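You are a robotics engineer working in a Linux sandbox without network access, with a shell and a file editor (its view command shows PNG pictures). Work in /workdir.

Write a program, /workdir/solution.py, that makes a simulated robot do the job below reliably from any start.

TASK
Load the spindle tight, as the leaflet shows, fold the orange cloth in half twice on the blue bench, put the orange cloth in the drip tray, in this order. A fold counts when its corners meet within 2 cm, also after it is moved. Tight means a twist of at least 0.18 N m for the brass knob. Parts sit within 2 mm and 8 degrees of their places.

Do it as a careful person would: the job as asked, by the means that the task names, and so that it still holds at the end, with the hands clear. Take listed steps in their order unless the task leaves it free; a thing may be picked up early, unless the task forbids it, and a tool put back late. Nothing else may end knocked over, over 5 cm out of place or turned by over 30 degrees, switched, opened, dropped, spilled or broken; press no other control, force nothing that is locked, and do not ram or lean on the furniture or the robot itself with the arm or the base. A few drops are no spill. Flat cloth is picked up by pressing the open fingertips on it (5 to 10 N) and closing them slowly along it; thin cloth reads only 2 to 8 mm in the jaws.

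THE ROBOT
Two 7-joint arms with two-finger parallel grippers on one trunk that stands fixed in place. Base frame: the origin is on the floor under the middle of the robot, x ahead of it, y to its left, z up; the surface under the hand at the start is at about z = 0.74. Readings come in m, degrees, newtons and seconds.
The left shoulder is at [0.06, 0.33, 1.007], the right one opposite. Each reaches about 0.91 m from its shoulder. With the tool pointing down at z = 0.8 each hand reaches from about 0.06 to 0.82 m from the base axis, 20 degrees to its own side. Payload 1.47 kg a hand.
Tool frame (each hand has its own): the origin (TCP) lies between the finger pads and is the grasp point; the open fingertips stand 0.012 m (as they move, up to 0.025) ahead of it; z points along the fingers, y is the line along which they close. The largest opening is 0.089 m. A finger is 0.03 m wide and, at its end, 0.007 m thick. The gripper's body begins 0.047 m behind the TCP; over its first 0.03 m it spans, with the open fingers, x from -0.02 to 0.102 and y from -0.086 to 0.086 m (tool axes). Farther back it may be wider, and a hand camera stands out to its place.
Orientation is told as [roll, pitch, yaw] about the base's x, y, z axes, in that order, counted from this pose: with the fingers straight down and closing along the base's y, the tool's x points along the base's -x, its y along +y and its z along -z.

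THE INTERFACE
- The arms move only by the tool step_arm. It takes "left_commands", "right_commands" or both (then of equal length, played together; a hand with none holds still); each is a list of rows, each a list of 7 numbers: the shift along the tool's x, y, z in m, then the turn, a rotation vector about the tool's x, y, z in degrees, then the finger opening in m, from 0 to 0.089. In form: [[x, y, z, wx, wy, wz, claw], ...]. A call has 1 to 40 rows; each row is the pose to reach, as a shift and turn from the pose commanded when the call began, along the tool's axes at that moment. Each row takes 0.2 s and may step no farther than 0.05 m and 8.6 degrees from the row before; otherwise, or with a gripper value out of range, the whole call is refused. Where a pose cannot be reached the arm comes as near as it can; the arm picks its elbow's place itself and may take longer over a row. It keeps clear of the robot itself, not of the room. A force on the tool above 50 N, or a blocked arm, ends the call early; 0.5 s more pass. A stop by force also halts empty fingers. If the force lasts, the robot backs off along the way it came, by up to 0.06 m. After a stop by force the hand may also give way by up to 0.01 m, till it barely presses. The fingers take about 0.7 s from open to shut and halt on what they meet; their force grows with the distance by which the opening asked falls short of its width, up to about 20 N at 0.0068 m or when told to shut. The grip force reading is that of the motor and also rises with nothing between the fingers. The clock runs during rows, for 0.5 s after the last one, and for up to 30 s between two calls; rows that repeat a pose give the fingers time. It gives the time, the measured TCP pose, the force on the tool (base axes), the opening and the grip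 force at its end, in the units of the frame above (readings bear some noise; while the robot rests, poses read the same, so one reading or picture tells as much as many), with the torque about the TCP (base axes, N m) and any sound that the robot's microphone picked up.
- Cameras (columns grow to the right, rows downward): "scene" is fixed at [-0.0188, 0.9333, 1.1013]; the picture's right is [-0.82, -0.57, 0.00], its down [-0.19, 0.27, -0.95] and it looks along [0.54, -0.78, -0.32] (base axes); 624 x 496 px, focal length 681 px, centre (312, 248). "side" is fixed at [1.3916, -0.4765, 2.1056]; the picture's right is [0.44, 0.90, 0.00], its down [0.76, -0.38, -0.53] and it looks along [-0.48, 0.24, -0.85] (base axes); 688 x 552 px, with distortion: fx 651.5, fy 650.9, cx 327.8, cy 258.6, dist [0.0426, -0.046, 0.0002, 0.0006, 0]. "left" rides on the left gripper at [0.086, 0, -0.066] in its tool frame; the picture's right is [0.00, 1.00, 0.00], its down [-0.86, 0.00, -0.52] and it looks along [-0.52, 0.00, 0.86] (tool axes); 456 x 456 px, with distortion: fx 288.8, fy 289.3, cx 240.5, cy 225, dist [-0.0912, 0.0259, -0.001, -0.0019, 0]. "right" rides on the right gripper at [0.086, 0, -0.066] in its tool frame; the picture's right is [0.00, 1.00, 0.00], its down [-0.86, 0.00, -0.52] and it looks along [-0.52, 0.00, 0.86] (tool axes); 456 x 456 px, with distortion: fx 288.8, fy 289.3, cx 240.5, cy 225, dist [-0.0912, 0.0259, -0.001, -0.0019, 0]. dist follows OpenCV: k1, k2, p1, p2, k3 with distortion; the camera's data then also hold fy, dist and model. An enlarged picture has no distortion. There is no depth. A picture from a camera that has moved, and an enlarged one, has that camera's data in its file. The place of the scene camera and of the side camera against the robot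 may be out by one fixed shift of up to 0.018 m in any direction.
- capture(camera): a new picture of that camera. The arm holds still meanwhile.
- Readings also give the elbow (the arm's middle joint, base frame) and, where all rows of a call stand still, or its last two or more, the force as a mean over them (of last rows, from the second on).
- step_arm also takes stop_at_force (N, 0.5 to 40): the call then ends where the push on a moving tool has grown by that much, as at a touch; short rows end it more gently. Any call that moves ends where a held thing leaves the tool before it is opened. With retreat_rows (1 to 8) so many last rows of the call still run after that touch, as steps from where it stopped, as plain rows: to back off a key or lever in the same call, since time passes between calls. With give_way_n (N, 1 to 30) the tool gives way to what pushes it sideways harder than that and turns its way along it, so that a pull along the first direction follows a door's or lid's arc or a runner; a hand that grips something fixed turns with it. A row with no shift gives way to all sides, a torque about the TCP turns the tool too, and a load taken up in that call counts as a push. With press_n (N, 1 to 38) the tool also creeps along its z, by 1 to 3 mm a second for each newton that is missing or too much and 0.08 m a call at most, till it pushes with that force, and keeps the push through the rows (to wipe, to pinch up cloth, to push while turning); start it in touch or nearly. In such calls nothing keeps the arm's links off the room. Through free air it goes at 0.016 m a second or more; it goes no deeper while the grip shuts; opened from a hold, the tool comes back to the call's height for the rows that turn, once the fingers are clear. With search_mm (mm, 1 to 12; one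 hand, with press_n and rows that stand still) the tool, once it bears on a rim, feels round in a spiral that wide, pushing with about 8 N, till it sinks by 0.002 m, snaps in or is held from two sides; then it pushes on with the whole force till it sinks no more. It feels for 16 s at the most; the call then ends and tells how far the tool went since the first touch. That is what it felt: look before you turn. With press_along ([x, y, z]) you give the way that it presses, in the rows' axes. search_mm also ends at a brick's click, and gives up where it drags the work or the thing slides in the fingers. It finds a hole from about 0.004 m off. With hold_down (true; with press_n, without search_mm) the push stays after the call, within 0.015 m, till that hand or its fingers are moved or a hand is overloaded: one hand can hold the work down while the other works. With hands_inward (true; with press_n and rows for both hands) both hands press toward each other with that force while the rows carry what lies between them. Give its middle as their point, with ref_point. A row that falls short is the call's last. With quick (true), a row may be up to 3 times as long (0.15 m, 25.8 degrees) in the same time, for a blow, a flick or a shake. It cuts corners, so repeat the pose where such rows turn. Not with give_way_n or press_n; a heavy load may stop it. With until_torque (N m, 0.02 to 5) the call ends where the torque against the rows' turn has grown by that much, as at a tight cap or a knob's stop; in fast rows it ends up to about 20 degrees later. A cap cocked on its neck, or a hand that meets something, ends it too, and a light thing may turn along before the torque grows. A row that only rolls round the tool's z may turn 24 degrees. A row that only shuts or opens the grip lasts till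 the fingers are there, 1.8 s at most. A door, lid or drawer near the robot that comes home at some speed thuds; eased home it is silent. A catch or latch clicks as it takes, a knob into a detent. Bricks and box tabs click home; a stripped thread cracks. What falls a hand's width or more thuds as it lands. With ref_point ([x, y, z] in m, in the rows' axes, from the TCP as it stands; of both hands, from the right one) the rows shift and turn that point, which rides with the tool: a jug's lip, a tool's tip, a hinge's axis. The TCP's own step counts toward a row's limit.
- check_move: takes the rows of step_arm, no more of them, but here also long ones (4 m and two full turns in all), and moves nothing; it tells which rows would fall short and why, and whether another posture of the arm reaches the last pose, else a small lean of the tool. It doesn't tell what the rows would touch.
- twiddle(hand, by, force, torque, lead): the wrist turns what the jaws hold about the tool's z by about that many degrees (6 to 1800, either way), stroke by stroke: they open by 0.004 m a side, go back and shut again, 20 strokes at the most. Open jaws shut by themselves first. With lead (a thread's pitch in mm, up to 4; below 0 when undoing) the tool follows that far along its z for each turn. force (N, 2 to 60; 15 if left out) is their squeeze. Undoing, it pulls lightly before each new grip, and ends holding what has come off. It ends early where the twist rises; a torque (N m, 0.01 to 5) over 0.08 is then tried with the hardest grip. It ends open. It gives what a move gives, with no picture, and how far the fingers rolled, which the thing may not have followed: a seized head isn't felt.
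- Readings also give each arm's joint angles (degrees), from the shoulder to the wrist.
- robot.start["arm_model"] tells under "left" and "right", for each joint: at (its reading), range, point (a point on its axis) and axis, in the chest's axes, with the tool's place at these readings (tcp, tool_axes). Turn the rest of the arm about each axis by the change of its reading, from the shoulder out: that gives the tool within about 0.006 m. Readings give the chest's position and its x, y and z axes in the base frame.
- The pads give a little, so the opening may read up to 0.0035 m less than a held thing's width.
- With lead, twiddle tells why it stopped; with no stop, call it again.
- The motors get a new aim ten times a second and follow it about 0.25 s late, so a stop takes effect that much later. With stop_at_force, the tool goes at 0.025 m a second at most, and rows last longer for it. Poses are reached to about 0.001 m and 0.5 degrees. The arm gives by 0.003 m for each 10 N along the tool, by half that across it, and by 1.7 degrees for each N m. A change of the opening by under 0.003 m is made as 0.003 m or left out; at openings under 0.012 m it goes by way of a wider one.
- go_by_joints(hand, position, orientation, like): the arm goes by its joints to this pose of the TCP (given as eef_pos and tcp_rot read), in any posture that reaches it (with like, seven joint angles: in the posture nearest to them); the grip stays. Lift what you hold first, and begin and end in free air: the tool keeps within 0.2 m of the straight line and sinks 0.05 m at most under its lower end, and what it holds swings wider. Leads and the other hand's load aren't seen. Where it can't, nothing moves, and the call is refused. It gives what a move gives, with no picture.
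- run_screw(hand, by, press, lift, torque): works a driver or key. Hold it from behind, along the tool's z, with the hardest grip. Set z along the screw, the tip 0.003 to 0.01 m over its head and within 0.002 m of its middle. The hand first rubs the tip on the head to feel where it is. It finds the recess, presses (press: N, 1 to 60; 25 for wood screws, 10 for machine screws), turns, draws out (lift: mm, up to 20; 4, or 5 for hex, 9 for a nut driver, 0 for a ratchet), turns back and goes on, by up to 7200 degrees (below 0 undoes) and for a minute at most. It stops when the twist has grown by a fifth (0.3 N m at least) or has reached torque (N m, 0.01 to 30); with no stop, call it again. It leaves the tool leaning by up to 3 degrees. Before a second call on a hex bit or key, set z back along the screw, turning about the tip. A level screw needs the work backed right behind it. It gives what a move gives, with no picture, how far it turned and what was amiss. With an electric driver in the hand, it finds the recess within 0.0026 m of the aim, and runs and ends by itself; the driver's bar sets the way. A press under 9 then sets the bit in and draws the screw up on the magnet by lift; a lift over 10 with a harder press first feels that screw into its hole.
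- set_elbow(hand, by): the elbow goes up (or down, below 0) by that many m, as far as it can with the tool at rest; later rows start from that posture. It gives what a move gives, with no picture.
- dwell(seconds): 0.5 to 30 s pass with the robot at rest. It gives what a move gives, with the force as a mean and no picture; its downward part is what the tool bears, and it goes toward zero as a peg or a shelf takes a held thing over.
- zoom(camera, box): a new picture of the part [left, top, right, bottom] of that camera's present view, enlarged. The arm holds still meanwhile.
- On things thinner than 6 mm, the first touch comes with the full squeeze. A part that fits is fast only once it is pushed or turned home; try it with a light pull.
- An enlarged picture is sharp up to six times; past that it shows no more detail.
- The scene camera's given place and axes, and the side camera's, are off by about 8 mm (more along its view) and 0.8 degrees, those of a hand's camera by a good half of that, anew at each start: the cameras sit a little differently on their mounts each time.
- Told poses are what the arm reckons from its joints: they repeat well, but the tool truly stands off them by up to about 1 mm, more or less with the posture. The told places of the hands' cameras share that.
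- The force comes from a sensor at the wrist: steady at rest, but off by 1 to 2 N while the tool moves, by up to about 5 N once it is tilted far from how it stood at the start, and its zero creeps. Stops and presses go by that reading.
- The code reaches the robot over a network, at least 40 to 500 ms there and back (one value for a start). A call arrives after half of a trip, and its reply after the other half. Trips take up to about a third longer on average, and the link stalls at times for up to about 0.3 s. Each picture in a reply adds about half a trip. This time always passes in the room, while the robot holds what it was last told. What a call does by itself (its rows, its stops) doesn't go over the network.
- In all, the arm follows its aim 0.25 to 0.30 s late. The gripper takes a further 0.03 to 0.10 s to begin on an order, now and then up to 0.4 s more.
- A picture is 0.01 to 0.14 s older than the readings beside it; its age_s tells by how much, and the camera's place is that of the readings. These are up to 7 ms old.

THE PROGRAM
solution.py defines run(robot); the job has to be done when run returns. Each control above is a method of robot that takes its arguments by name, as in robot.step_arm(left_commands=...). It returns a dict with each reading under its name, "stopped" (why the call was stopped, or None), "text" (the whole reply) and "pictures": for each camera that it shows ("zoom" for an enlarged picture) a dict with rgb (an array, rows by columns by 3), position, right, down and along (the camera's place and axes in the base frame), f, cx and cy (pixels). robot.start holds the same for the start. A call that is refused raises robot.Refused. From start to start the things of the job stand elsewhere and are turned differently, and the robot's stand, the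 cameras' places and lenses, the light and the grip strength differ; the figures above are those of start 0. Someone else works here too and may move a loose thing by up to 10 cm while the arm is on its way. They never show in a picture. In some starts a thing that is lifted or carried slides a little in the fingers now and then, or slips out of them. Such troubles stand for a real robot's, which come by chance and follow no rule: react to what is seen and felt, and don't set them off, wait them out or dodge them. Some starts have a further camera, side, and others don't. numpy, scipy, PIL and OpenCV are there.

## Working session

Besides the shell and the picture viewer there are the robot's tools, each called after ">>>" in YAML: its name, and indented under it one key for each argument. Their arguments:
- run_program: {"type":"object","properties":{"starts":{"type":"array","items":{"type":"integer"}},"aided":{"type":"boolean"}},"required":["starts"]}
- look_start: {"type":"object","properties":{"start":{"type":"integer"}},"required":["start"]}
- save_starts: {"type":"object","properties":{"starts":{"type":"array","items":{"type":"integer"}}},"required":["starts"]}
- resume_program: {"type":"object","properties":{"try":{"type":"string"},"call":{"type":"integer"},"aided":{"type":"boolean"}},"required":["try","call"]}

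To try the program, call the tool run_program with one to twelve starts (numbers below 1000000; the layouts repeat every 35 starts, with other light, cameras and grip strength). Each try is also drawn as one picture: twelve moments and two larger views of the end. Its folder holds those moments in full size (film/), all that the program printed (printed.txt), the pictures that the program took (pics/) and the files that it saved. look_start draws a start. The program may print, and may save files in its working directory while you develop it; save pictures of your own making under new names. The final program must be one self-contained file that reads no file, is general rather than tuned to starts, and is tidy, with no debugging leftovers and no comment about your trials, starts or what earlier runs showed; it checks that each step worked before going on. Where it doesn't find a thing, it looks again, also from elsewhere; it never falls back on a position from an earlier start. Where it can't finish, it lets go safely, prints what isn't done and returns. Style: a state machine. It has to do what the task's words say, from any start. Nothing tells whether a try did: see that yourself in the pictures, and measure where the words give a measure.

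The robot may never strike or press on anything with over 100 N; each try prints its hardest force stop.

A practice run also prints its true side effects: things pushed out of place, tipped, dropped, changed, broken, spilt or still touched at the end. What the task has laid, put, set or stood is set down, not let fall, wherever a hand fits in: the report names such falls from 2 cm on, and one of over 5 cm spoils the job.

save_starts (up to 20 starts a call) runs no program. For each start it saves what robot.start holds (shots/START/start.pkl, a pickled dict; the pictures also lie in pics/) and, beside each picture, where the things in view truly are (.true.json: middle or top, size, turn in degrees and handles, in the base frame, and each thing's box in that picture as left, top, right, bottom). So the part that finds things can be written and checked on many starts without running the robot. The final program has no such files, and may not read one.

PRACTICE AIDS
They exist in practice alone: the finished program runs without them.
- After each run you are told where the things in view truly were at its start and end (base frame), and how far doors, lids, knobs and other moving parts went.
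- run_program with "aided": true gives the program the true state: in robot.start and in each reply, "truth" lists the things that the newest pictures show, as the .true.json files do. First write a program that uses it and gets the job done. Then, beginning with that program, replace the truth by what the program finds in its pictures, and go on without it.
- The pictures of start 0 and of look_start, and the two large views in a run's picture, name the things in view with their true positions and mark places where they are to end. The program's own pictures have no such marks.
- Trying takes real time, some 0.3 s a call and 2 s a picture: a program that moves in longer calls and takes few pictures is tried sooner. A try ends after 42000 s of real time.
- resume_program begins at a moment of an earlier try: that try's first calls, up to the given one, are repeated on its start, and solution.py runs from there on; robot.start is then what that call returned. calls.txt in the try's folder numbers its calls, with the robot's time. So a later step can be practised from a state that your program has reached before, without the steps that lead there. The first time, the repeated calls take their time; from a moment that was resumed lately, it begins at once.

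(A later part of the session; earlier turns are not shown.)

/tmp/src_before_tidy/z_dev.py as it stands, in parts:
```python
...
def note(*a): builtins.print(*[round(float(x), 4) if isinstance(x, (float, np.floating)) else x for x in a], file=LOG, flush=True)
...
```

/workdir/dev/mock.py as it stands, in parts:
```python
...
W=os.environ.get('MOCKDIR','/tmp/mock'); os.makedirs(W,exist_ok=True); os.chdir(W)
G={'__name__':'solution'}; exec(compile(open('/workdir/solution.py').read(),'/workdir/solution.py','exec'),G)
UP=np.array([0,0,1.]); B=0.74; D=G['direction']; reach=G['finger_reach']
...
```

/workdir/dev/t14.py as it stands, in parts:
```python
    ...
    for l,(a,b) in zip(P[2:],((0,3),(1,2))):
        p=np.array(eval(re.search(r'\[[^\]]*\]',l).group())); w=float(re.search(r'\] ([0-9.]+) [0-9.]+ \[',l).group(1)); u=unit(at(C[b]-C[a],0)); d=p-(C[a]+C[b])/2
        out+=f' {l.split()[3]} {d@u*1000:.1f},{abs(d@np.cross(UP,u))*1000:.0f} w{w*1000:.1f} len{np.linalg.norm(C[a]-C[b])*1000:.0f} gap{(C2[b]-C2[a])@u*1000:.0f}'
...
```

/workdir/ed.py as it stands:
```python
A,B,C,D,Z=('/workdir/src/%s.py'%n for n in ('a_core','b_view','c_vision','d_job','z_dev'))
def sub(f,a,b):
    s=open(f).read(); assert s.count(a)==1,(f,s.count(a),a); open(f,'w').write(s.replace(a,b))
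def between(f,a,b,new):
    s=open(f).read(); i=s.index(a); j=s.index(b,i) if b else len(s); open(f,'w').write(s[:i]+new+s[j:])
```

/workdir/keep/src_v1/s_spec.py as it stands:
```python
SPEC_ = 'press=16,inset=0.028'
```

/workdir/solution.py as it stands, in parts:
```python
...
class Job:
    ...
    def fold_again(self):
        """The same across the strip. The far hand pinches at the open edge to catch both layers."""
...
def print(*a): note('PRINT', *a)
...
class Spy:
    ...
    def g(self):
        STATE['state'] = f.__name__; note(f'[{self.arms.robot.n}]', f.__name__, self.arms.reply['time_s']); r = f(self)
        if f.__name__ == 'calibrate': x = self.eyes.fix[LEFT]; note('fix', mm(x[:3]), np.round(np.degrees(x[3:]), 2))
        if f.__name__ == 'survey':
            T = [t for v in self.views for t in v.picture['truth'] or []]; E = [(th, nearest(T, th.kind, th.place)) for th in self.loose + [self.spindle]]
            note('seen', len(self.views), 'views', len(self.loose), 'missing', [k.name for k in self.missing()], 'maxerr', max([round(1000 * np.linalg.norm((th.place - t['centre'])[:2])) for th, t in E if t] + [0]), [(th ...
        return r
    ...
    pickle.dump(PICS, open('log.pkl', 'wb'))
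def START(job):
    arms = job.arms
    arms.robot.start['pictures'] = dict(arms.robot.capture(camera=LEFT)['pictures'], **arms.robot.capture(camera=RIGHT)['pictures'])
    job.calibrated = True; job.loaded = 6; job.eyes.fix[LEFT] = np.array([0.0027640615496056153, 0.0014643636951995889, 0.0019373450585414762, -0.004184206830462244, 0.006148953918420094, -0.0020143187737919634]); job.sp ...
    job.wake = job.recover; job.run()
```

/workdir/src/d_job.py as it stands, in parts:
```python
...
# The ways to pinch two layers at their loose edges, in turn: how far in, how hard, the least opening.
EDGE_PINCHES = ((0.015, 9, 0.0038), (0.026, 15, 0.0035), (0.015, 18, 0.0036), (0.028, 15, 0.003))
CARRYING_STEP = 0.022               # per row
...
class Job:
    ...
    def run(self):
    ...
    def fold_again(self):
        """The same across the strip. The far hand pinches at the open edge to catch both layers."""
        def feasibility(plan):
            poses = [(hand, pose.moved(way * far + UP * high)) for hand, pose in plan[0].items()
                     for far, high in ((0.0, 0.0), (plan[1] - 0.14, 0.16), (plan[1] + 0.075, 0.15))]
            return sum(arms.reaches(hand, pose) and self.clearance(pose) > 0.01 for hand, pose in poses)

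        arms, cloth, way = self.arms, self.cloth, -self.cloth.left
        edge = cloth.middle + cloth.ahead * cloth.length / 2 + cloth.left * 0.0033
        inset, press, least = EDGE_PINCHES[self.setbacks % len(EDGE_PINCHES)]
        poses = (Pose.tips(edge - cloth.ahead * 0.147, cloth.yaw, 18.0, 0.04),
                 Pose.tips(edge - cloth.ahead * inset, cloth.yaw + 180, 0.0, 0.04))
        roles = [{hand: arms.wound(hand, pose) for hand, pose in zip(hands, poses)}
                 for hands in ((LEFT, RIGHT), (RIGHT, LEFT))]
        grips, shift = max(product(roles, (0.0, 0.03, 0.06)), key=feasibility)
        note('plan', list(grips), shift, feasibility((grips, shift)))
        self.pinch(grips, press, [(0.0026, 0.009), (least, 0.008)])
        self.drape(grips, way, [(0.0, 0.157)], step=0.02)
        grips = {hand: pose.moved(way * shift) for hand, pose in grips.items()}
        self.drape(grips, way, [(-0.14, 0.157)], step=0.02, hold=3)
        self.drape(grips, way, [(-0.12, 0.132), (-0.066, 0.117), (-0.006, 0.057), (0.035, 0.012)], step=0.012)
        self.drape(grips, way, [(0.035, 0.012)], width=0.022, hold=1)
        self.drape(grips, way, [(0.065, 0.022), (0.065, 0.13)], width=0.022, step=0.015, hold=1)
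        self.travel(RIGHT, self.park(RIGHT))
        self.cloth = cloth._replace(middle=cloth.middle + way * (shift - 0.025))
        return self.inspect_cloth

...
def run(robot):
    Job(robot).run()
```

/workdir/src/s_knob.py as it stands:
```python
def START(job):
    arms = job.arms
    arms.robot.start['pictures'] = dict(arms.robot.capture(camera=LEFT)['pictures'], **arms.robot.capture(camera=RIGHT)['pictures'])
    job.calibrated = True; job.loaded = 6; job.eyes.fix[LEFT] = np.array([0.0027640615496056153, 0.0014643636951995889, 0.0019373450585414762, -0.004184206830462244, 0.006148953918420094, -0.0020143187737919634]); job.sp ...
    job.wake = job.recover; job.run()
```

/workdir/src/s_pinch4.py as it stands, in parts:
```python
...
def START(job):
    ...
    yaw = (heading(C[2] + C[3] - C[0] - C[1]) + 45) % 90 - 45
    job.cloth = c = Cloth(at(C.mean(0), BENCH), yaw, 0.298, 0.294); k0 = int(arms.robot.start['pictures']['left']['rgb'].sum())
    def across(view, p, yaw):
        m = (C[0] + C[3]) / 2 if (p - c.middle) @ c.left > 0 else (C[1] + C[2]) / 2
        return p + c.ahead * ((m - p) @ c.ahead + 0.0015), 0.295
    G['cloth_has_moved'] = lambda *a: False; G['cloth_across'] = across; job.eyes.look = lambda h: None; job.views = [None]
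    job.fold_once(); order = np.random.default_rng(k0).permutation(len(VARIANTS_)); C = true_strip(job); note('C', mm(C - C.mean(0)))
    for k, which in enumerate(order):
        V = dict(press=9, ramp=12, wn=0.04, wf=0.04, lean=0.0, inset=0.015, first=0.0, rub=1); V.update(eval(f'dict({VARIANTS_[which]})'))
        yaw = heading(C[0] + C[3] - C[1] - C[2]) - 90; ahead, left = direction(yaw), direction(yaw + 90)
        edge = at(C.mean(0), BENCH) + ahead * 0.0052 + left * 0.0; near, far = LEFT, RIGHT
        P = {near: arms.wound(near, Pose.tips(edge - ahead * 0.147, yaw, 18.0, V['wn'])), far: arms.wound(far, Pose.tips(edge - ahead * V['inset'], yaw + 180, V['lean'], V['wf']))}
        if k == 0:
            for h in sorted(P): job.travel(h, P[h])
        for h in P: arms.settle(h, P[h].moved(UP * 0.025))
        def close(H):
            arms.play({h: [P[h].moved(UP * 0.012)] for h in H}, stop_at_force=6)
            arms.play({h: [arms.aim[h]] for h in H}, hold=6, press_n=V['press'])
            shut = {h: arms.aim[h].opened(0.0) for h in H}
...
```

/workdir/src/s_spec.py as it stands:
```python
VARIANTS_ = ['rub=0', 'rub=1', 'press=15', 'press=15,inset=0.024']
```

```bash
cd /workdir && ./lv 075 | tail -6 | cut -c1-120; python3 - <<'E'
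import glob,re,numpy as np
R=[]
for f in sorted(glob.glob('runs/0[4-6]*/dbg.txt')):
    T=open(f).read(); src=open(f.replace('dbg.txt','solution.py')).read()
    m=re.search(r'\[(\d+)\] fold_again.*\nplan \[.(\w).*\n(?:  !.*\n)*pinch \[([\d.]+), ([\d.]+)\]',T)
    if not m or 'def START' in src: continue
    far='r' if m[2]=='l' else 'l'
    L=[l for l in open(f.replace('dbg','trace')) if int(l.split()[0])>int(m[1]) and l.split()[3]==far]
    k=next(i for i,l in enumerate(L) if 'press_n' in l); g=lambda l:[eval(x) for x in re.findall(r'\[[^\]]*\]',l)]
    R.append((round(float(m[4])*1000,1),f.split('/')[1][:3]+f.split('/')[1][9:],far,g(L[k-2])[2][2],g(L[k])[2][2],round(g(L[k])[0][2]*1000-740,1),round(float(L[k+1].split()[1])-float(L[k].split()[1]),1)))
R.sort()
for r in R[:10]: print(r)
A=np.array([r[3:] for r in R if r[0]>3.8]); print(len(A)); print(np.percentile(A,[0,10,50,90,100],axis=0))
E
```

```text
C lean=-15,inset=0.028 slip [-1, -1, -1, 0, 0, 0, 1, 1, 1, 1, 2, 4] mean 0.6 left over 0.2
D lean=15,inset=0.008 slip [-3, -2, -1, 0, 0, 0, 0, 3] mean -0.4 left over -0.6
E press=16,lean=15,inset=0.008 slip [-1, 0, 0, 0, 0, 0, 1, 3, 5, 8] mean 1.6 left over 1.0
F ramp=36 slip [-3, -1, 0, 0, 0, 0, 1, 2, 3] mean 0.2 left over -0.9
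G first=0.02 slip [-6, -1, 0, 0, 0, 1, 2, 2, 4] mean 0.2 left over 0.2
H press=16,inset=0.028 slip [-1, -1, -1, -1, 0, 0, 0, 0, 2] mean -0.2 left over 0.3
(1.7, '0400', 'r', 0.1, 8.8, 26.5, 4.0)
(2.3, '0501', 'r', -0.6, 9.2, 26.7, 12.7)
(2.4, '04021', 'r', 0.4, 9.3, 26.8, 7.5)
(3.0, '0507', 'r', -0.2, 8.4, 26.4, 10.6)
(3.2, '05015', 'r', -0.1, 9.0, 26.6, 10.6)
(3.3, '05561', 'r', -0.8, 8.4, 26.3, 4.7)
(4.0, '0508', 'r', -0.4, 8.6, 26.3, 8.4)
(4.3, '05674', 'r', -0.3, 9.3, 25.0, 5.9)
(4.6, '05685', 'r', 0.2, 8.8, 25.5, 9.6)
(4.7, '06272', 'r', 0.2, 8.9, 26.2, 4.2)
45
[[-1.    8.1  25.    3.3 ]
 [-0.3   8.6  25.2   3.84]
 [ 0.    9.3  26.4   5.9 ]
 [ 0.46  9.7  26.76 10.62]
 [ 1.1   9.9  27.1  19.6 ]]
```

```bash
cd /workdir && sed -i 's/first=0.0, rub=1)/first=0.0, rub=1, side=0.0)/; s/+ ahead \* 0.0052 + left \* 0.0;/+ ahead * 0.0062 + left * V["side"];/' src/s_pinch4.py && echo "VARIANTS_ = ['side=0.0', 'side=0.004', 'side=0.008', 'side=-0.004', 'side=0.004,press=13', 'side=0.004,wf=0.05']" > src/s_spec.py && ./bld a_core b_view c_vision d_job z_dev s_spec s_pinch4 && grep -c 'V\["side"\]' solution.py
```

```text
1
```

>>> run_program:
  starts: [316,334,105,114,138,61,1,7]
  aided: true

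```text
start 316: the program ran to its end; ended at 252 s after 104 calls; force stops 0; side effects: none; picture: runs/082_start316/film.png
truly, at the start (base frame, m): dipping spindle middle [0.522, 0.353, 0.795], turned 2.0 degrees; white spacer middle [0.336, 0.17, 0.747], turned -94.0 degrees; large stator middle [0.546, 0.117, 0.75], turned 91.0 degrees; white spacer middle [0.568, 0.232, 0.747], turned -135.0 degrees; medium stator middle [0.338, 0.302, 0.748], turned 107.0 degrees; white spacer middle [0.568, 0.186, 0.747], turned 140.0 degrees; small stator middle [0.482, 0.198, 0.747], turned -11.0 degrees; brass knob middle [0.38, 0.07, 0.751], turned -130.0 degrees; orange cloth middle [0.428, -0.146, 0.741], its own corners [[0.296, 0.014, 0.741], [0.265, -0.273, 0.741], [0.561, -0.305, 0.741], [0.588, -0.023, 0.741]], 100% lying open; blue bench top [0.55, -0.1, 0.74], turned -90.0 degrees; drip tray top [0.444, -0.431, 0.744], turned -88.0 degrees; drip tray middle [0.444, -0.431, 0.75], turned -88.0 degrees; leaflet middle [0.757, 0.189, 0.873], turned -96.0 degrees
truly, at the end (base frame, m): dipping spindle middle [0.522, 0.353, 0.795], turned 2.0 degrees; white spacer middle [0.336, 0.17, 0.747], turned -94.0 degrees; large stator middle [0.546, 0.117, 0.75], turned 91.0 degrees; white spacer middle [0.568, 0.232, 0.747], turned -135.0 degrees; medium stator middle [0.338, 0.302, 0.748], turned 107.0 degrees; white spacer middle [0.568, 0.186, 0.747], turned 140.0 degrees; small stator middle [0.482, 0.198, 0.747], turned -11.0 degrees; brass knob middle [0.38, 0.07, 0.751], turned -130.0 degrees; orange cloth middle [0.489, -0.144, 0.743], its own corners [[0.575, -0.014, 0.741], [0.547, -0.289, 0.741], [0.553, -0.281, 0.742],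 [0.572, -0.023, 0.743]], 49% lying open; blue bench top [0.55, -0.1, 0.74], turned -90.0 degrees; drip tray top [0.444, -0.431, 0.744], turned -88.0 degrees; drip tray middle [0.444, -0.431, 0.75], turned -88.0 degrees; leaflet middle [0.757, 0.189, 0.873], turned -96.0 degrees

start 334: the program ran to its end; ended at 193 s after 105 calls; force stops 0; side effects: none; picture: runs/082_start334/film.png
truly, at the start (base frame, m): dipping spindle middle [0.552, 0.345, 0.795], turned -31.0 degrees; white spacer middle [0.428, 0.45, 0.747], turned -173.0 degrees; large stator middle [0.554, 0.221, 0.75], turned 4.0 degrees; white spacer middle [0.427, 0.33, 0.747], turned 79.0 degrees; medium stator middle [0.512, 0.141, 0.748], turned 178.0 degrees; white spacer middle [0.399, 0.29, 0.747], turned 179.0 degrees; small stator middle [0.394, 0.194, 0.747], turned -18.0 degrees; brass knob middle [0.389, 0.139, 0.751], turned 68.0 degrees; orange cloth middle [0.556, -0.073, 0.741], its own corners [[0.41, 0.074, 0.741], [0.405, -0.215, 0.741], [0.703, -0.22, 0.741], [0.704, 0.064, 0.741]], 100% lying open; blue bench top [0.65, -0.05, 0.74], turned -90.0 degrees; drip tray top [0.508, -0.403, 0.744], turned -87.0 degrees; leaflet middle [0.844, 0.235, 0.873], turned -99.0 degrees
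truly, at the end (base frame, m): dipping spindle middle [0.552, 0.345, 0.795], turned -31.0 degrees; white spacer middle [0.428, 0.45, 0.747], turned -173.0 degrees; large stator middle [0.554, 0.221, 0.75], turned 4.0 degrees; white spacer middle [0.427, 0.33, 0.747], turned 79.0 degrees; medium stator middle [0.512, 0.141, 0.748], turned 178.0 degrees; white spacer middle [0.399, 0.29, 0.747], turned 179.0 degrees; small stator middle [0.394, 0.194, 0.747], turned -18.0 degrees; brass knob middle [0.389, 0.139, 0.751], turned 68.0 degrees; orange cloth middle [0.507, -0.061, 0.742], its own corners [[0.544, 0.1, 0.741], [0.603, -0.188, 0.741], [0.603, -0.189, 0.742], [0.551, 0.083, 0.743]], 51% lying open; blue bench top [0.65, -0.05, 0.74], turned -90.0 degrees; drip tray top [0.508, -0.403, 0.744], turned -87.0 degrees; drip tray middle [0.508, -0.403, 0.75], turned -87.0 degrees; leaflet middle [0.844, 0.235, 0.873], turned -99.0 degrees

start 105: the program ran to its end; ended at 173 s after 103 calls; force stops 0; side effects: none; picture: runs/082_start105/film.png
truly, at the start (base frame, m): dipping spindle middle [0.558, 0.13, 0.795], turned -176.0 degrees; white spacer middle [0.641, 0.12, 0.747], turned -160.0 degrees; large stator middle [0.415, 0.253, 0.75], turned 59.0 degrees; white spacer middle [0.626, 0.206, 0.747], turned 55.0 degrees; medium stator middle [0.47, 0.134, 0.748], turned 82.0 degrees; white spacer middle [0.566, 0.404, 0.747], turned -103.0 degrees; small stator middle [0.426, 0.331, 0.747], turned -12.0 degrees; brass knob middle [0.355, 0.401, 0.751], turned -77.0 degrees; orange cloth middle [0.455, -0.135, 0.741], its own corners [[0.314, 0.017, 0.741], [0.299, -0.271, 0.741], [0.596, -0.287, 0.741], [0.608, -0.004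, 0.741]], 100% lying open; blue bench top [0.6, -0.1, 0.74], turned -90.0 degrees; drip tray top [0.495, -0.453, 0.744], turned -82.0 degrees; leaflet middle [0.816, 0.261, 0.873], turned -89.0 degrees; drip tray middle [0.495, -0.453, 0.75], turned -82.0 degrees
truly, at the end (base frame, m): dipping spindle middle [0.558, 0.13, 0.795], turned -176.0 degrees; white spacer middle [0.641, 0.12, 0.747], turned -160.0 degrees; large stator middle [0.415, 0.253, 0.75], turned 59.0 degrees; white spacer middle [0.626, 0.206, 0.747], turned 55.0 degrees; medium stator middle [0.47, 0.134, 0.748], turned 82.0 degrees; white spacer middle [0.566, 0.404, 0.747], turned -103.0 degrees; small stator middle [0.426, 0.331, 0.747], turned -12.0 degrees; brass knob middle [0.355, 0.401, 0.751], turned -77.0 degrees; orange cloth middle [0.502, -0.126, 0.742], its own corners [[0.568, 0.016, 0.741], [0.585, -0.255, 0.741], [0.585, -0.256, 0.743], [0.566, 0.008, 0.743]], 49% lying open; blue bench top [0.6, -0.1, 0.74], turned -90.0 degrees; drip tray top [0.495, -0.453, 0.744], turned -82.0 degrees; drip tray middle [0.495, -0.453, 0.75], turned -82.0 degrees

start 114: the program ran to its end; ended at 206 s after 105 calls; force stops 0; side effects: none; picture: runs/082_start114/film.png
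truly, at the start (base frame, m): dipping spindle middle [0.57, 0.218, 0.795], turned 51.0 degrees; white spacer middle [0.45, 0.308, 0.747], turned -107.0 degrees; large stator middle [0.606, 0.063, 0.75], turned 178.0 degrees; white spacer middle [0.272, 0.135, 0.747], turned 5.0 degrees; medium stator middle [0.525, 0.111, 0.748], turned -61.0 degrees; white spacer middle [0.394, 0.151, 0.747], turned -33.0 degrees; small stator middle [0.293, 0.409, 0.747], turned -172.0 degrees; brass knob middle [0.436, 0.223, 0.751], turned -91.0 degrees; orange cloth middle [0.445, -0.127, 0.741], its own corners [[0.322, 0.04, 0.741], [0.275, -0.245, 0.741], [0.568, -0.294, 0.741], [0.612, -0.014, 0.741]], 100% lying open; blue bench top [0.55, -0.1, 0.74], turned -90.0 degrees; drip tray top [0.415, -0.487, 0.744], turned -55.0 degrees; leaflet middle [0.756, 0.149, 0.873], turned -93.0 degrees; drip tray middle [0.415, -0.487, 0.75], turned -55.0 degrees
truly, at the end (base frame, m): dipping spindle middle [0.57, 0.218, 0.795], turned 51.0 degrees; white spacer middle [0.45, 0.308, 0.747], turned -107.0 degrees; large stator middle [0.606, 0.063, 0.75], turned 178.0 degrees; white spacer middle [0.272, 0.135, 0.747], turned 5.0 degrees; medium stator middle [0.525, 0.111, 0.748], turned -61.0 degrees; white spacer middle [0.394, 0.151, 0.747], turned -33.0 degrees; small stator middle [0.293, 0.409, 0.747], turned -172.0 degrees; brass knob middle [0.436, 0.223, 0.751], turned -91.0 degrees; orange cloth middle [0.496, -0.135, 0.743], its own corners [[0.567, 0.007, 0.741], [0.568, -0.273, 0.741], [0.579, -0.256, 0.741], [0.569, -0.012, 0.743]], 48% lying open; blue bench top [0.55, -0.1, 0.74], turned -90.0 degrees; drip tray top [0.415, -0.487, 0.744], turned -55.0 degrees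; leaflet middle [0.756, 0.149, 0.873], turned -93.0 degrees; drip tray middle [0.415, -0.487, 0.75], turned -55.0 degrees

start 138: the program ran to its end; ended at 180 s after 104 calls; force stops 0; side effects: none; picture: runs/082_start138/film.png
truly, at the start (base frame, m): dipping spindle middle [0.535, 0.353, 0.795], turned 107.0 degrees; white spacer middle [0.4, 0.38, 0.747], turned 149.0 degrees; large stator middle [0.541, 0.251, 0.75], turned 124.0 degrees; white spacer middle [0.259, 0.32, 0.747], turned -22.0 degrees; medium stator middle [0.312, 0.308, 0.748], turned -92.0 degrees; white spacer middle [0.563, 0.179, 0.747], turned -107.0 degrees; small stator middle [0.31, 0.148, 0.747], turned 67.0 degrees; brass knob middle [0.372, 0.29, 0.751], turned 34.0 degrees; orange cloth middle [0.443, -0.077, 0.741], its own corners [[0.295, 0.068, 0.741], [0.293, -0.22, 0.741], [0.591, -0.222, 0.741], [0.59, 0.061, 0.741]], 98% lying open; blue bench top [0.55, -0.05, 0.74], turned -90.0 degrees; drip tray top [0.387, -0.427, 0.744], turned -94.0 degrees; leaflet middle [0.731, 0.254, 0.873], turned -93.0 degrees; drip tray middle [0.387, -0.427, 0.75], turned -94.0 degrees
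truly, at the end (base frame, m): dipping spindle middle [0.535, 0.353, 0.795], turned 107.0 degrees; white spacer middle [0.4, 0.38, 0.747], turned 149.0 degrees; large stator middle [0.541, 0.251, 0.75], turned 124.0 degrees; white spacer middle [0.259, 0.32, 0.747], turned -22.0 degrees; medium stator middle [0.312, 0.308, 0.748], turned -92.0 degrees; white spacer middle [0.563, 0.179, 0.747], turned -107.0 degrees; small stator middle [0.31, 0.148, 0.747], turned 67.0 degrees; brass knob middle [0.372, 0.29, 0.751], turned 34.0 degrees; orange cloth middle [0.496, -0.07, 0.742], its own corners [[0.524, 0.091, 0.741], [0.597, -0.195, 0.741], [0.599, -0.19, 0.742], [0.53, 0.079, 0.743]], 51% lying open; blue bench top [0.55, -0.05, 0.74], turned -90.0 degrees; drip tray top [0.387, -0.427, 0.744], turned -94.0 degrees; drip tray middle [0.387, -0.427, 0.75], turned -94.0 degrees; leaflet middle [0.731, 0.254, 0.873], turned -93.0 degrees

start 61: the program ran to its end; ended at 181 s after 104 calls; force stops 0; side effects: none; picture: runs/082_start61/film.png
truly, at the start (base frame, m): dipping spindle middle [0.593, 0.109, 0.795], turned -146.0 degrees; white spacer middle [0.559, 0.201, 0.747], turned 96.0 degrees; large stator middle [0.471, 0.25, 0.75], turned -134.0 degrees; white spacer middle [0.48, 0.145, 0.747], turned -62.0 degrees; medium stator middle [0.63, 0.276, 0.748], turned -77.0 degrees; white spacer middle [0.401, 0.242, 0.747], turned 39.0 degrees; small stator middle [0.402, 0.151, 0.747], turned 98.0 degrees; brass knob middle [0.351, 0.421, 0.751], turned -159.0 degrees; orange cloth middle [0.502, -0.145, 0.741], its own corners [[0.347, -0.007, 0.741], [0.36, -0.296, 0.741], [0.658, -0.282, 0.741], [0.641, 0.001, 0.741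]], 100% lying open; blue bench top [0.6, -0.1, 0.74], turned -90.0 degrees; drip tray top [0.414, -0.419, 0.744], turned -97.0 degrees; drip tray middle [0.414, -0.419, 0.75], turned -97.0 degrees; leaflet middle [0.798, 0.203, 0.873], turned -84.0 degrees
truly, at the end (base frame, m): dipping spindle middle [0.593, 0.109, 0.795], turned -146.0 degrees; white spacer middle [0.559, 0.201, 0.747], turned 96.0 degrees; large stator middle [0.471, 0.25, 0.75], turned -134.0 degrees; white spacer middle [0.48, 0.145, 0.747], turned -62.0 degrees; medium stator middle [0.63, 0.276, 0.748], turned -77.0 degrees; white spacer middle [0.401, 0.242, 0.747], turned 39.0 degrees; small stator middle [0.402, 0.151, 0.747], turned 98.0 degrees; brass knob middle [0.351, 0.421, 0.751], turned -159.0 degrees; orange cloth middle [0.498, -0.138, 0.742], its own corners [[0.539, 0.017, 0.741], [0.593, -0.268, 0.741], [0.593, -0.267, 0.743], [0.538, 0.012, 0.743]], 50% lying open; blue bench top [0.6, -0.1, 0.74], turned -90.0 degrees; drip tray top [0.414, -0.419, 0.744], turned -97.0 degrees; drip tray middle [0.414, -0.419, 0.75], turned -97.0 degrees; leaflet middle [0.798, 0.203, 0.873], turned -84.0 degrees

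start 1: the program ran to its end; ended at 191 s after 105 calls; force stops 0; side effects: none; picture: runs/082_start1/film.png
truly, at the start (base frame, m): dipping spindle middle [0.522, 0.353, 0.795], turned 2.0 degrees; white spacer middle [0.336, 0.17, 0.747], turned -94.0 degrees; large stator middle [0.546, 0.117, 0.75], turned 91.0 degrees; white spacer middle [0.568, 0.232, 0.747], turned -135.0 degrees; medium stator middle [0.338, 0.302, 0.748], turned 107.0 degrees; white spacer middle [0.568, 0.186, 0.747], turned 140.0 degrees; small stator middle [0.482, 0.198, 0.747], turned -11.0 degrees; brass knob middle [0.38, 0.07, 0.751], turned -130.0 degrees; orange cloth middle [0.428, -0.146, 0.741], its own corners [[0.296, 0.014, 0.741], [0.265, -0.273, 0.741], [0.561, -0.305, 0.741], [0.588, -0.023, 0.741]], 100% lying open; blue bench top [0.55, -0.1, 0.74], turned -90.0 degrees; drip tray top [0.444, -0.431, 0.744], turned -88.0 degrees; drip tray middle [0.444, -0.431, 0.75], turned -88.0 degrees
truly, at the end (base frame, m): dipping spindle middle [0.522, 0.353, 0.795], turned 2.0 degrees; white spacer middle [0.336, 0.17, 0.747], turned -94.0 degrees; large stator middle [0.546, 0.117, 0.75], turned 91.0 degrees; white spacer middle [0.568, 0.232, 0.747], turned -135.0 degrees; medium stator middle [0.338, 0.302, 0.748], turned 107.0 degrees; white spacer middle [0.568, 0.186, 0.747], turned 140.0 degrees; small stator middle [0.482, 0.198, 0.747], turned -11.0 degrees; brass knob middle [0.38, 0.07, 0.751], turned -130.0 degrees; orange cloth middle [0.482, -0.153, 0.743], its own corners [[0.523, 0.004, 0.741], [0.56, -0.289, 0.741], [0.56, -0.29, 0.743], [0.532, -0.01, 0.743]], 48% lying open; blue bench top [0.55, -0.1, 0.74], turned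 -90.0 degrees; drip tray middle [0.444, -0.431, 0.75], turned -88.0 degrees; leaflet middle [0.757, 0.189, 0.873], turned -96.0 degrees

start 7: the program ran to its end; ended at 213 s after 105 calls; force stops 0; side effects: none; picture: runs/082_start7/film.png
truly, at the start (base frame, m): dipping spindle middle [0.499, 0.163, 0.795], turned -7.0 degrees; white spacer middle [0.421, 0.426, 0.747], turned -90.0 degrees; large stator middle [0.613, 0.157, 0.75], turned -47.0 degrees; white spacer middle [0.367, 0.436, 0.747], turned -107.0 degrees; medium stator middle [0.432, 0.353, 0.748], turned 52.0 degrees; white spacer middle [0.553, 0.239, 0.747], turned -25.0 degrees; small stator middle [0.504, 0.276, 0.747], turned -84.0 degrees; brass knob middle [0.339, 0.141, 0.751], turned -92.0 degrees; orange cloth middle [0.542, -0.066, 0.741], its own corners [[0.383, 0.067, 0.741], [0.404, -0.221, 0.741], [0.701, -0.199, 0.741], [0.677, 0.083, 0.741]], 100% lying open; blue bench top [0.65, -0.05, 0.74], turned -90.0 degrees; drip tray top [0.496, -0.378, 0.744], turned -91.0 degrees; drip tray middle [0.496, -0.378, 0.75], turned -91.0 degrees; leaflet middle [0.818, 0.284, 0.873], turned -86.0 degrees
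truly, at the end (base frame, m): dipping spindle middle [0.499, 0.163, 0.795], turned -7.0 degrees; white spacer middle [0.421, 0.426, 0.747], turned -90.0 degrees; large stator middle [0.613, 0.157, 0.75], turned -47.0 degrees; white spacer middle [0.367, 0.436, 0.747], turned -107.0 degrees; medium stator middle [0.432, 0.353, 0.748], turned 52.0 degrees; white spacer middle [0.553, 0.239, 0.747], turned -25.0 degrees; small stator middle [0.504, 0.276, 0.747], turned -84.0 degrees; brass knob middle [0.339, 0.141, 0.751], turned -92.0 degrees; orange cloth middle [0.499, -0.064, 0.742], its own corners [[0.519, 0.098, 0.741], [0.609, -0.178, 0.741], [0.609, -0.176, 0.743], [0.527, 0.081, 0.743]], 50% lying open; blue bench top [0.65, -0.05, 0.74], turned -90.0 degrees; drip tray top [0.496, -0.378, 0.744], turned -91.0 degrees; drip tray middle [0.496, -0.378, 0.75], turned -91.0 degrees; leaflet middle [0.818, 0.284, 0.873], turned -86.0 degrees
```

```bash
cd /workdir; ./lv 082; for d in runs/082_*; do echo "${d##*start} $(grep '^pinch\|^T ' $d/dbg.txt | tr '\n' ' ' | sed 's/0\.00/./g')"; done
```

```text
1 -2.8 F5.6/6 B6.0/5 D2.9/0 C4.8/0 E10.8/0 A10.8/1 [295, 281]
105 -1.1 B6.4/0 E6.4/-1 A6.7/0 C6.7/0 F6.1/-1 D3.5/1 [271, 264]
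114 -2.0 D2.3/17 A2.9/1 B3.6/1 E3.6/1 F11.2/6 C4.7/1 [279, 244]
138 -3.0 B5.7/2 A4.8/0 E6.3/-2 C5.7/1 F5.3/7 D2.3/1 [295, 278]
316 -1.2 E6.4/0 B11.7/0 C11.7/1 F11.2/3 A2.4/4 D3.3/2 [276, 259]
334 -1.5 E6.0/0 D2.8/2 F9.6/2 A2.8/9 C12.0/1 B12.0/2 [294, 277]
61 -0.8 C6.7/1 F6.3/0 E5.6/1 D4.1/-1 B4.4/1 A4.1/0 [290, 284]
7 -1.8 B5.7/0 F12.2/3 E4.2/1 C11.0/2 A3.0/8 D3.4/-2 [289, 268]
A side=0.0 slip [0, 0, 0, 1, 1, 4, 8, 9] mean 2.9 left over 3.0
B side=0.004 slip [0, 0, 0, 1, 1, 2, 2, 5] mean 1.4 left over 1.4
C side=0.008 slip [0, 0, 1, 1, 1, 1, 1, 2] mean 0.9 left over 0.0
D side=-0.004 slip [-2, -1, 0, 1, 1, 2, 2, 17] mean 2.5 left over 3.1
E side=0.004,press=13 slip [-2, -1, 0, 0, 0, 1, 1, 1] mean 0.0 left over -0.2
F side=0.004,wf=0.05 slip [-1, 0, 2, 3, 3, 6, 6, 7] mean 3.2 left over 2.2
1 pinch [.23, .23] T 3.6 [6.4, 6.8] T 3.5 [3.6, 6.0] T 3.6 [3.6, 3.2] T 3.5 [3.6, 8.8] T 3.6 [10.4, 11.2] T 3.5 [4.0, 11.2] 
105 pinch [.23, .23] T 4.0 [3.5, 6.4] T 3.5 [6.7, 6.4] T 3.5 [4.9, 6.7] T 3.4 [3.2, 6.7] T 3.5 [4.1, 6.7] T 3.5 [3.2, 3.5] 
114 pinch [.23, .23] T 3.7 [3.6, 5.7] T 3.7 [3.6, 2.9] T 3.7 [8.1, 3.9] T 3.7 [3.9, 3.9] T 3.7 [3.9, 11.2] T 3.7 [3.6, 8.3] 
138 pinch [.23, .23] T 3.5 [3.6, 5.7] T 3.5 [3.6, 4.8] T 3.5 [4.0, 6.3] T 3.5 [3.6, 6.1] T 3.5 [4.0, 5.7] T 3.5 [3.6, 2.3] 
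316 pinch [.24, .24] T 3.9 [4.0, 6.4] T 3.9 [4.0, 11.7] T 3.9 [4.4, 11.7] T 3.9 [3.5, 11.2] T 3.9 [3.5, 4.4] T 3.8 [4.8, 3.3] 
334 pinch [.24, .24] T 3.5 [3.6, 6.0] T 3.6 [4.0, 3.2] T 3.5 [8.8, 10.0] T 3.5 [5.2, 6.4] T 3.6 [4.0, 12.0] T 3.5 [4.0, 12.0] 
61 pinch [.22, .22] T 3.5 [3.7, 6.7] T 3.6 [6.7, 6.7] T 3.5 [5.6, 5.6] T 3.5 [3.7, 4.1] T 4.1 [3.3, 4.4] T 3.5 [4.4, 4.4] 
7 pinch [.27, .23] T 3.9 [3.4, 5.7] T 3.7 [6.5, 12.2] T 3.8 [3.4, 4.2] T 3.8 [3.4, 11.0] T 3.7 [5.3, 3.0] T 3.8 [4.6, 4.2] 
```

```bash
cd /workdir && ./lf 038 056 | grep '0\.01' | cut -c1-260; python3 dev/gen_res2.py 080_start316 080_start334 | cut -c1-150; cat xp lx; ./bld a_core b_view c_vision d_job z_dev s_res
```

```text
038_start0 [.41,.65]  (68,72 64,70 69,55 66,66) far 17 [0.0113]  (74,76 72,75 76,63 77,55) far 21 
038_start1 [.36,.52] [0.0104,.44]  (67,11 5,-1 56,-27 73,5) far 69 [.29] 
038_start25 [.39,.57] [0.0123,.33]  (64,-9 63,-25 74,-34 42,12) far 56 [.24] 
038_start4 [.36,.56]  (77,72 69,69 73,59 72,69) far 14 [0.0104]  (71,84 66,83 69,74 71,58) far 27 
056_start77 [.53,.49]  (65,79 61,74 64,67 82,49) far 35 [0.0109]  (64,80 61,75 63,68 81,50) far 34 [.88]  (57,85 55,84 56,79 79,48) far 42 Not done: the cloth is not folded twice. 
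056_start93 [.39,0.0109] [.51,0.0113] [.35,0.0117] [.35,0.0109] [.35,0.0113] [.47,0.0113] [.43,0.0121] [.47,.39]  (59,83 68,74 74,61 72,58) far 28 [.31]  (60,79 69,75 75,64 73,54) far 28 [.43]  (56,79 66,76 69,72 68,54) far 28 
056_start97 [.36,0.0112] [.56,0.0112] [.36,0.0104] [.4,0.0108] [.36,0.0112] [.36,0.0115] [.36,0.0108] [.4,.56]  (67,77 62,78 58,71 80,48) far 35 [.36]  (65,78 60,79 56,71 78,50) far 34 [.36]  (68,75 64,76 61,69 80,46) far 34 [.32]  (64,79 60,80 58,73 77,49) fa
#!/bin/bash
# xp SPEC: builds the fold experiment with these settings
cd /workdir; echo "SPEC_ = '$1'" > src/s_spec.py; ./bld a_core b_view c_vision d_job z_dev s_res0 s_spec s_exp
#!/bin/bash
# lx FROM: experiment results from that run on
for d in /workdir/runs/*; do n=${d##*/}; [ $((10#${n:0:3})) -ge $((10#$1)) ] && [ -f $d/dbg.txt ] && echo "$n $(awk '/^EXP|^z|^pinch|rror|no queue/{printf "%s ",$0} /^cloth/{sub(/.*own/,"");if($NF<200)s=$0} END{print s}' $d/dbg.txt | sed 's/EXP //; s/pinch //g; s/0\.00/./g; s/near [0-9]* //g; s/, /,/g; s/\],\[/ /g; s/\[\[/(/g; s/\]\]/)/g')"; doneTraceback (most recent call last):
  File "/workdir/dev/gen_res2.py", line 15, in <module>
    best=None; kind=identify(View(pic(files[i]),np.zeros(6)),ground(View(pic(files[i]),np.zeros(6)),BENCH+.01)).kind
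                    ^^^^^^^^^^^^^^^^^^^^^^^^^^^^^^^^^^^^^^^^^^^^^^^^^^^^^^^^^^^^^^^^^^^^^^^^^^^^^^^^^^^^^^^^^^^^^^^^
AttributeError: 'NoneType' object has no attribute 'kind'
```

```bash
cd /workdir && python3 - <<'E'
from ed import *
sub(D,'((0.015, 9, 0.0038), (0.026, 15, 0.0035), (0.015, 18, 0.0036), (0.028, 15, 0.003))','((0.016, 13, 0.0038), (0.026, 15, 0.0035), (0.015, 18, 0.0036), (0.028, 15, 0.003))')
sub(D,'[(0.0026, 0.009), (least, 0.008)]','[(0.0026, 0.013), (least, 0.013)]')
open('src/s_cloth.py','w').write('''def START(job):
    state = job.wake
    for _ in range(12):
        if state in (job.fetch, job.feel_stack): break
        try: state = state()
        except Trouble as t: note('early', t); state = job.recover
    job.tight = True; job.loaded = 7; job.loose = []; job.wake = job.inspect_cloth; job.run()
''')
E
./bld a_core b_view c_vision d_job z_dev s_cloth
```

```text
(no output)
```

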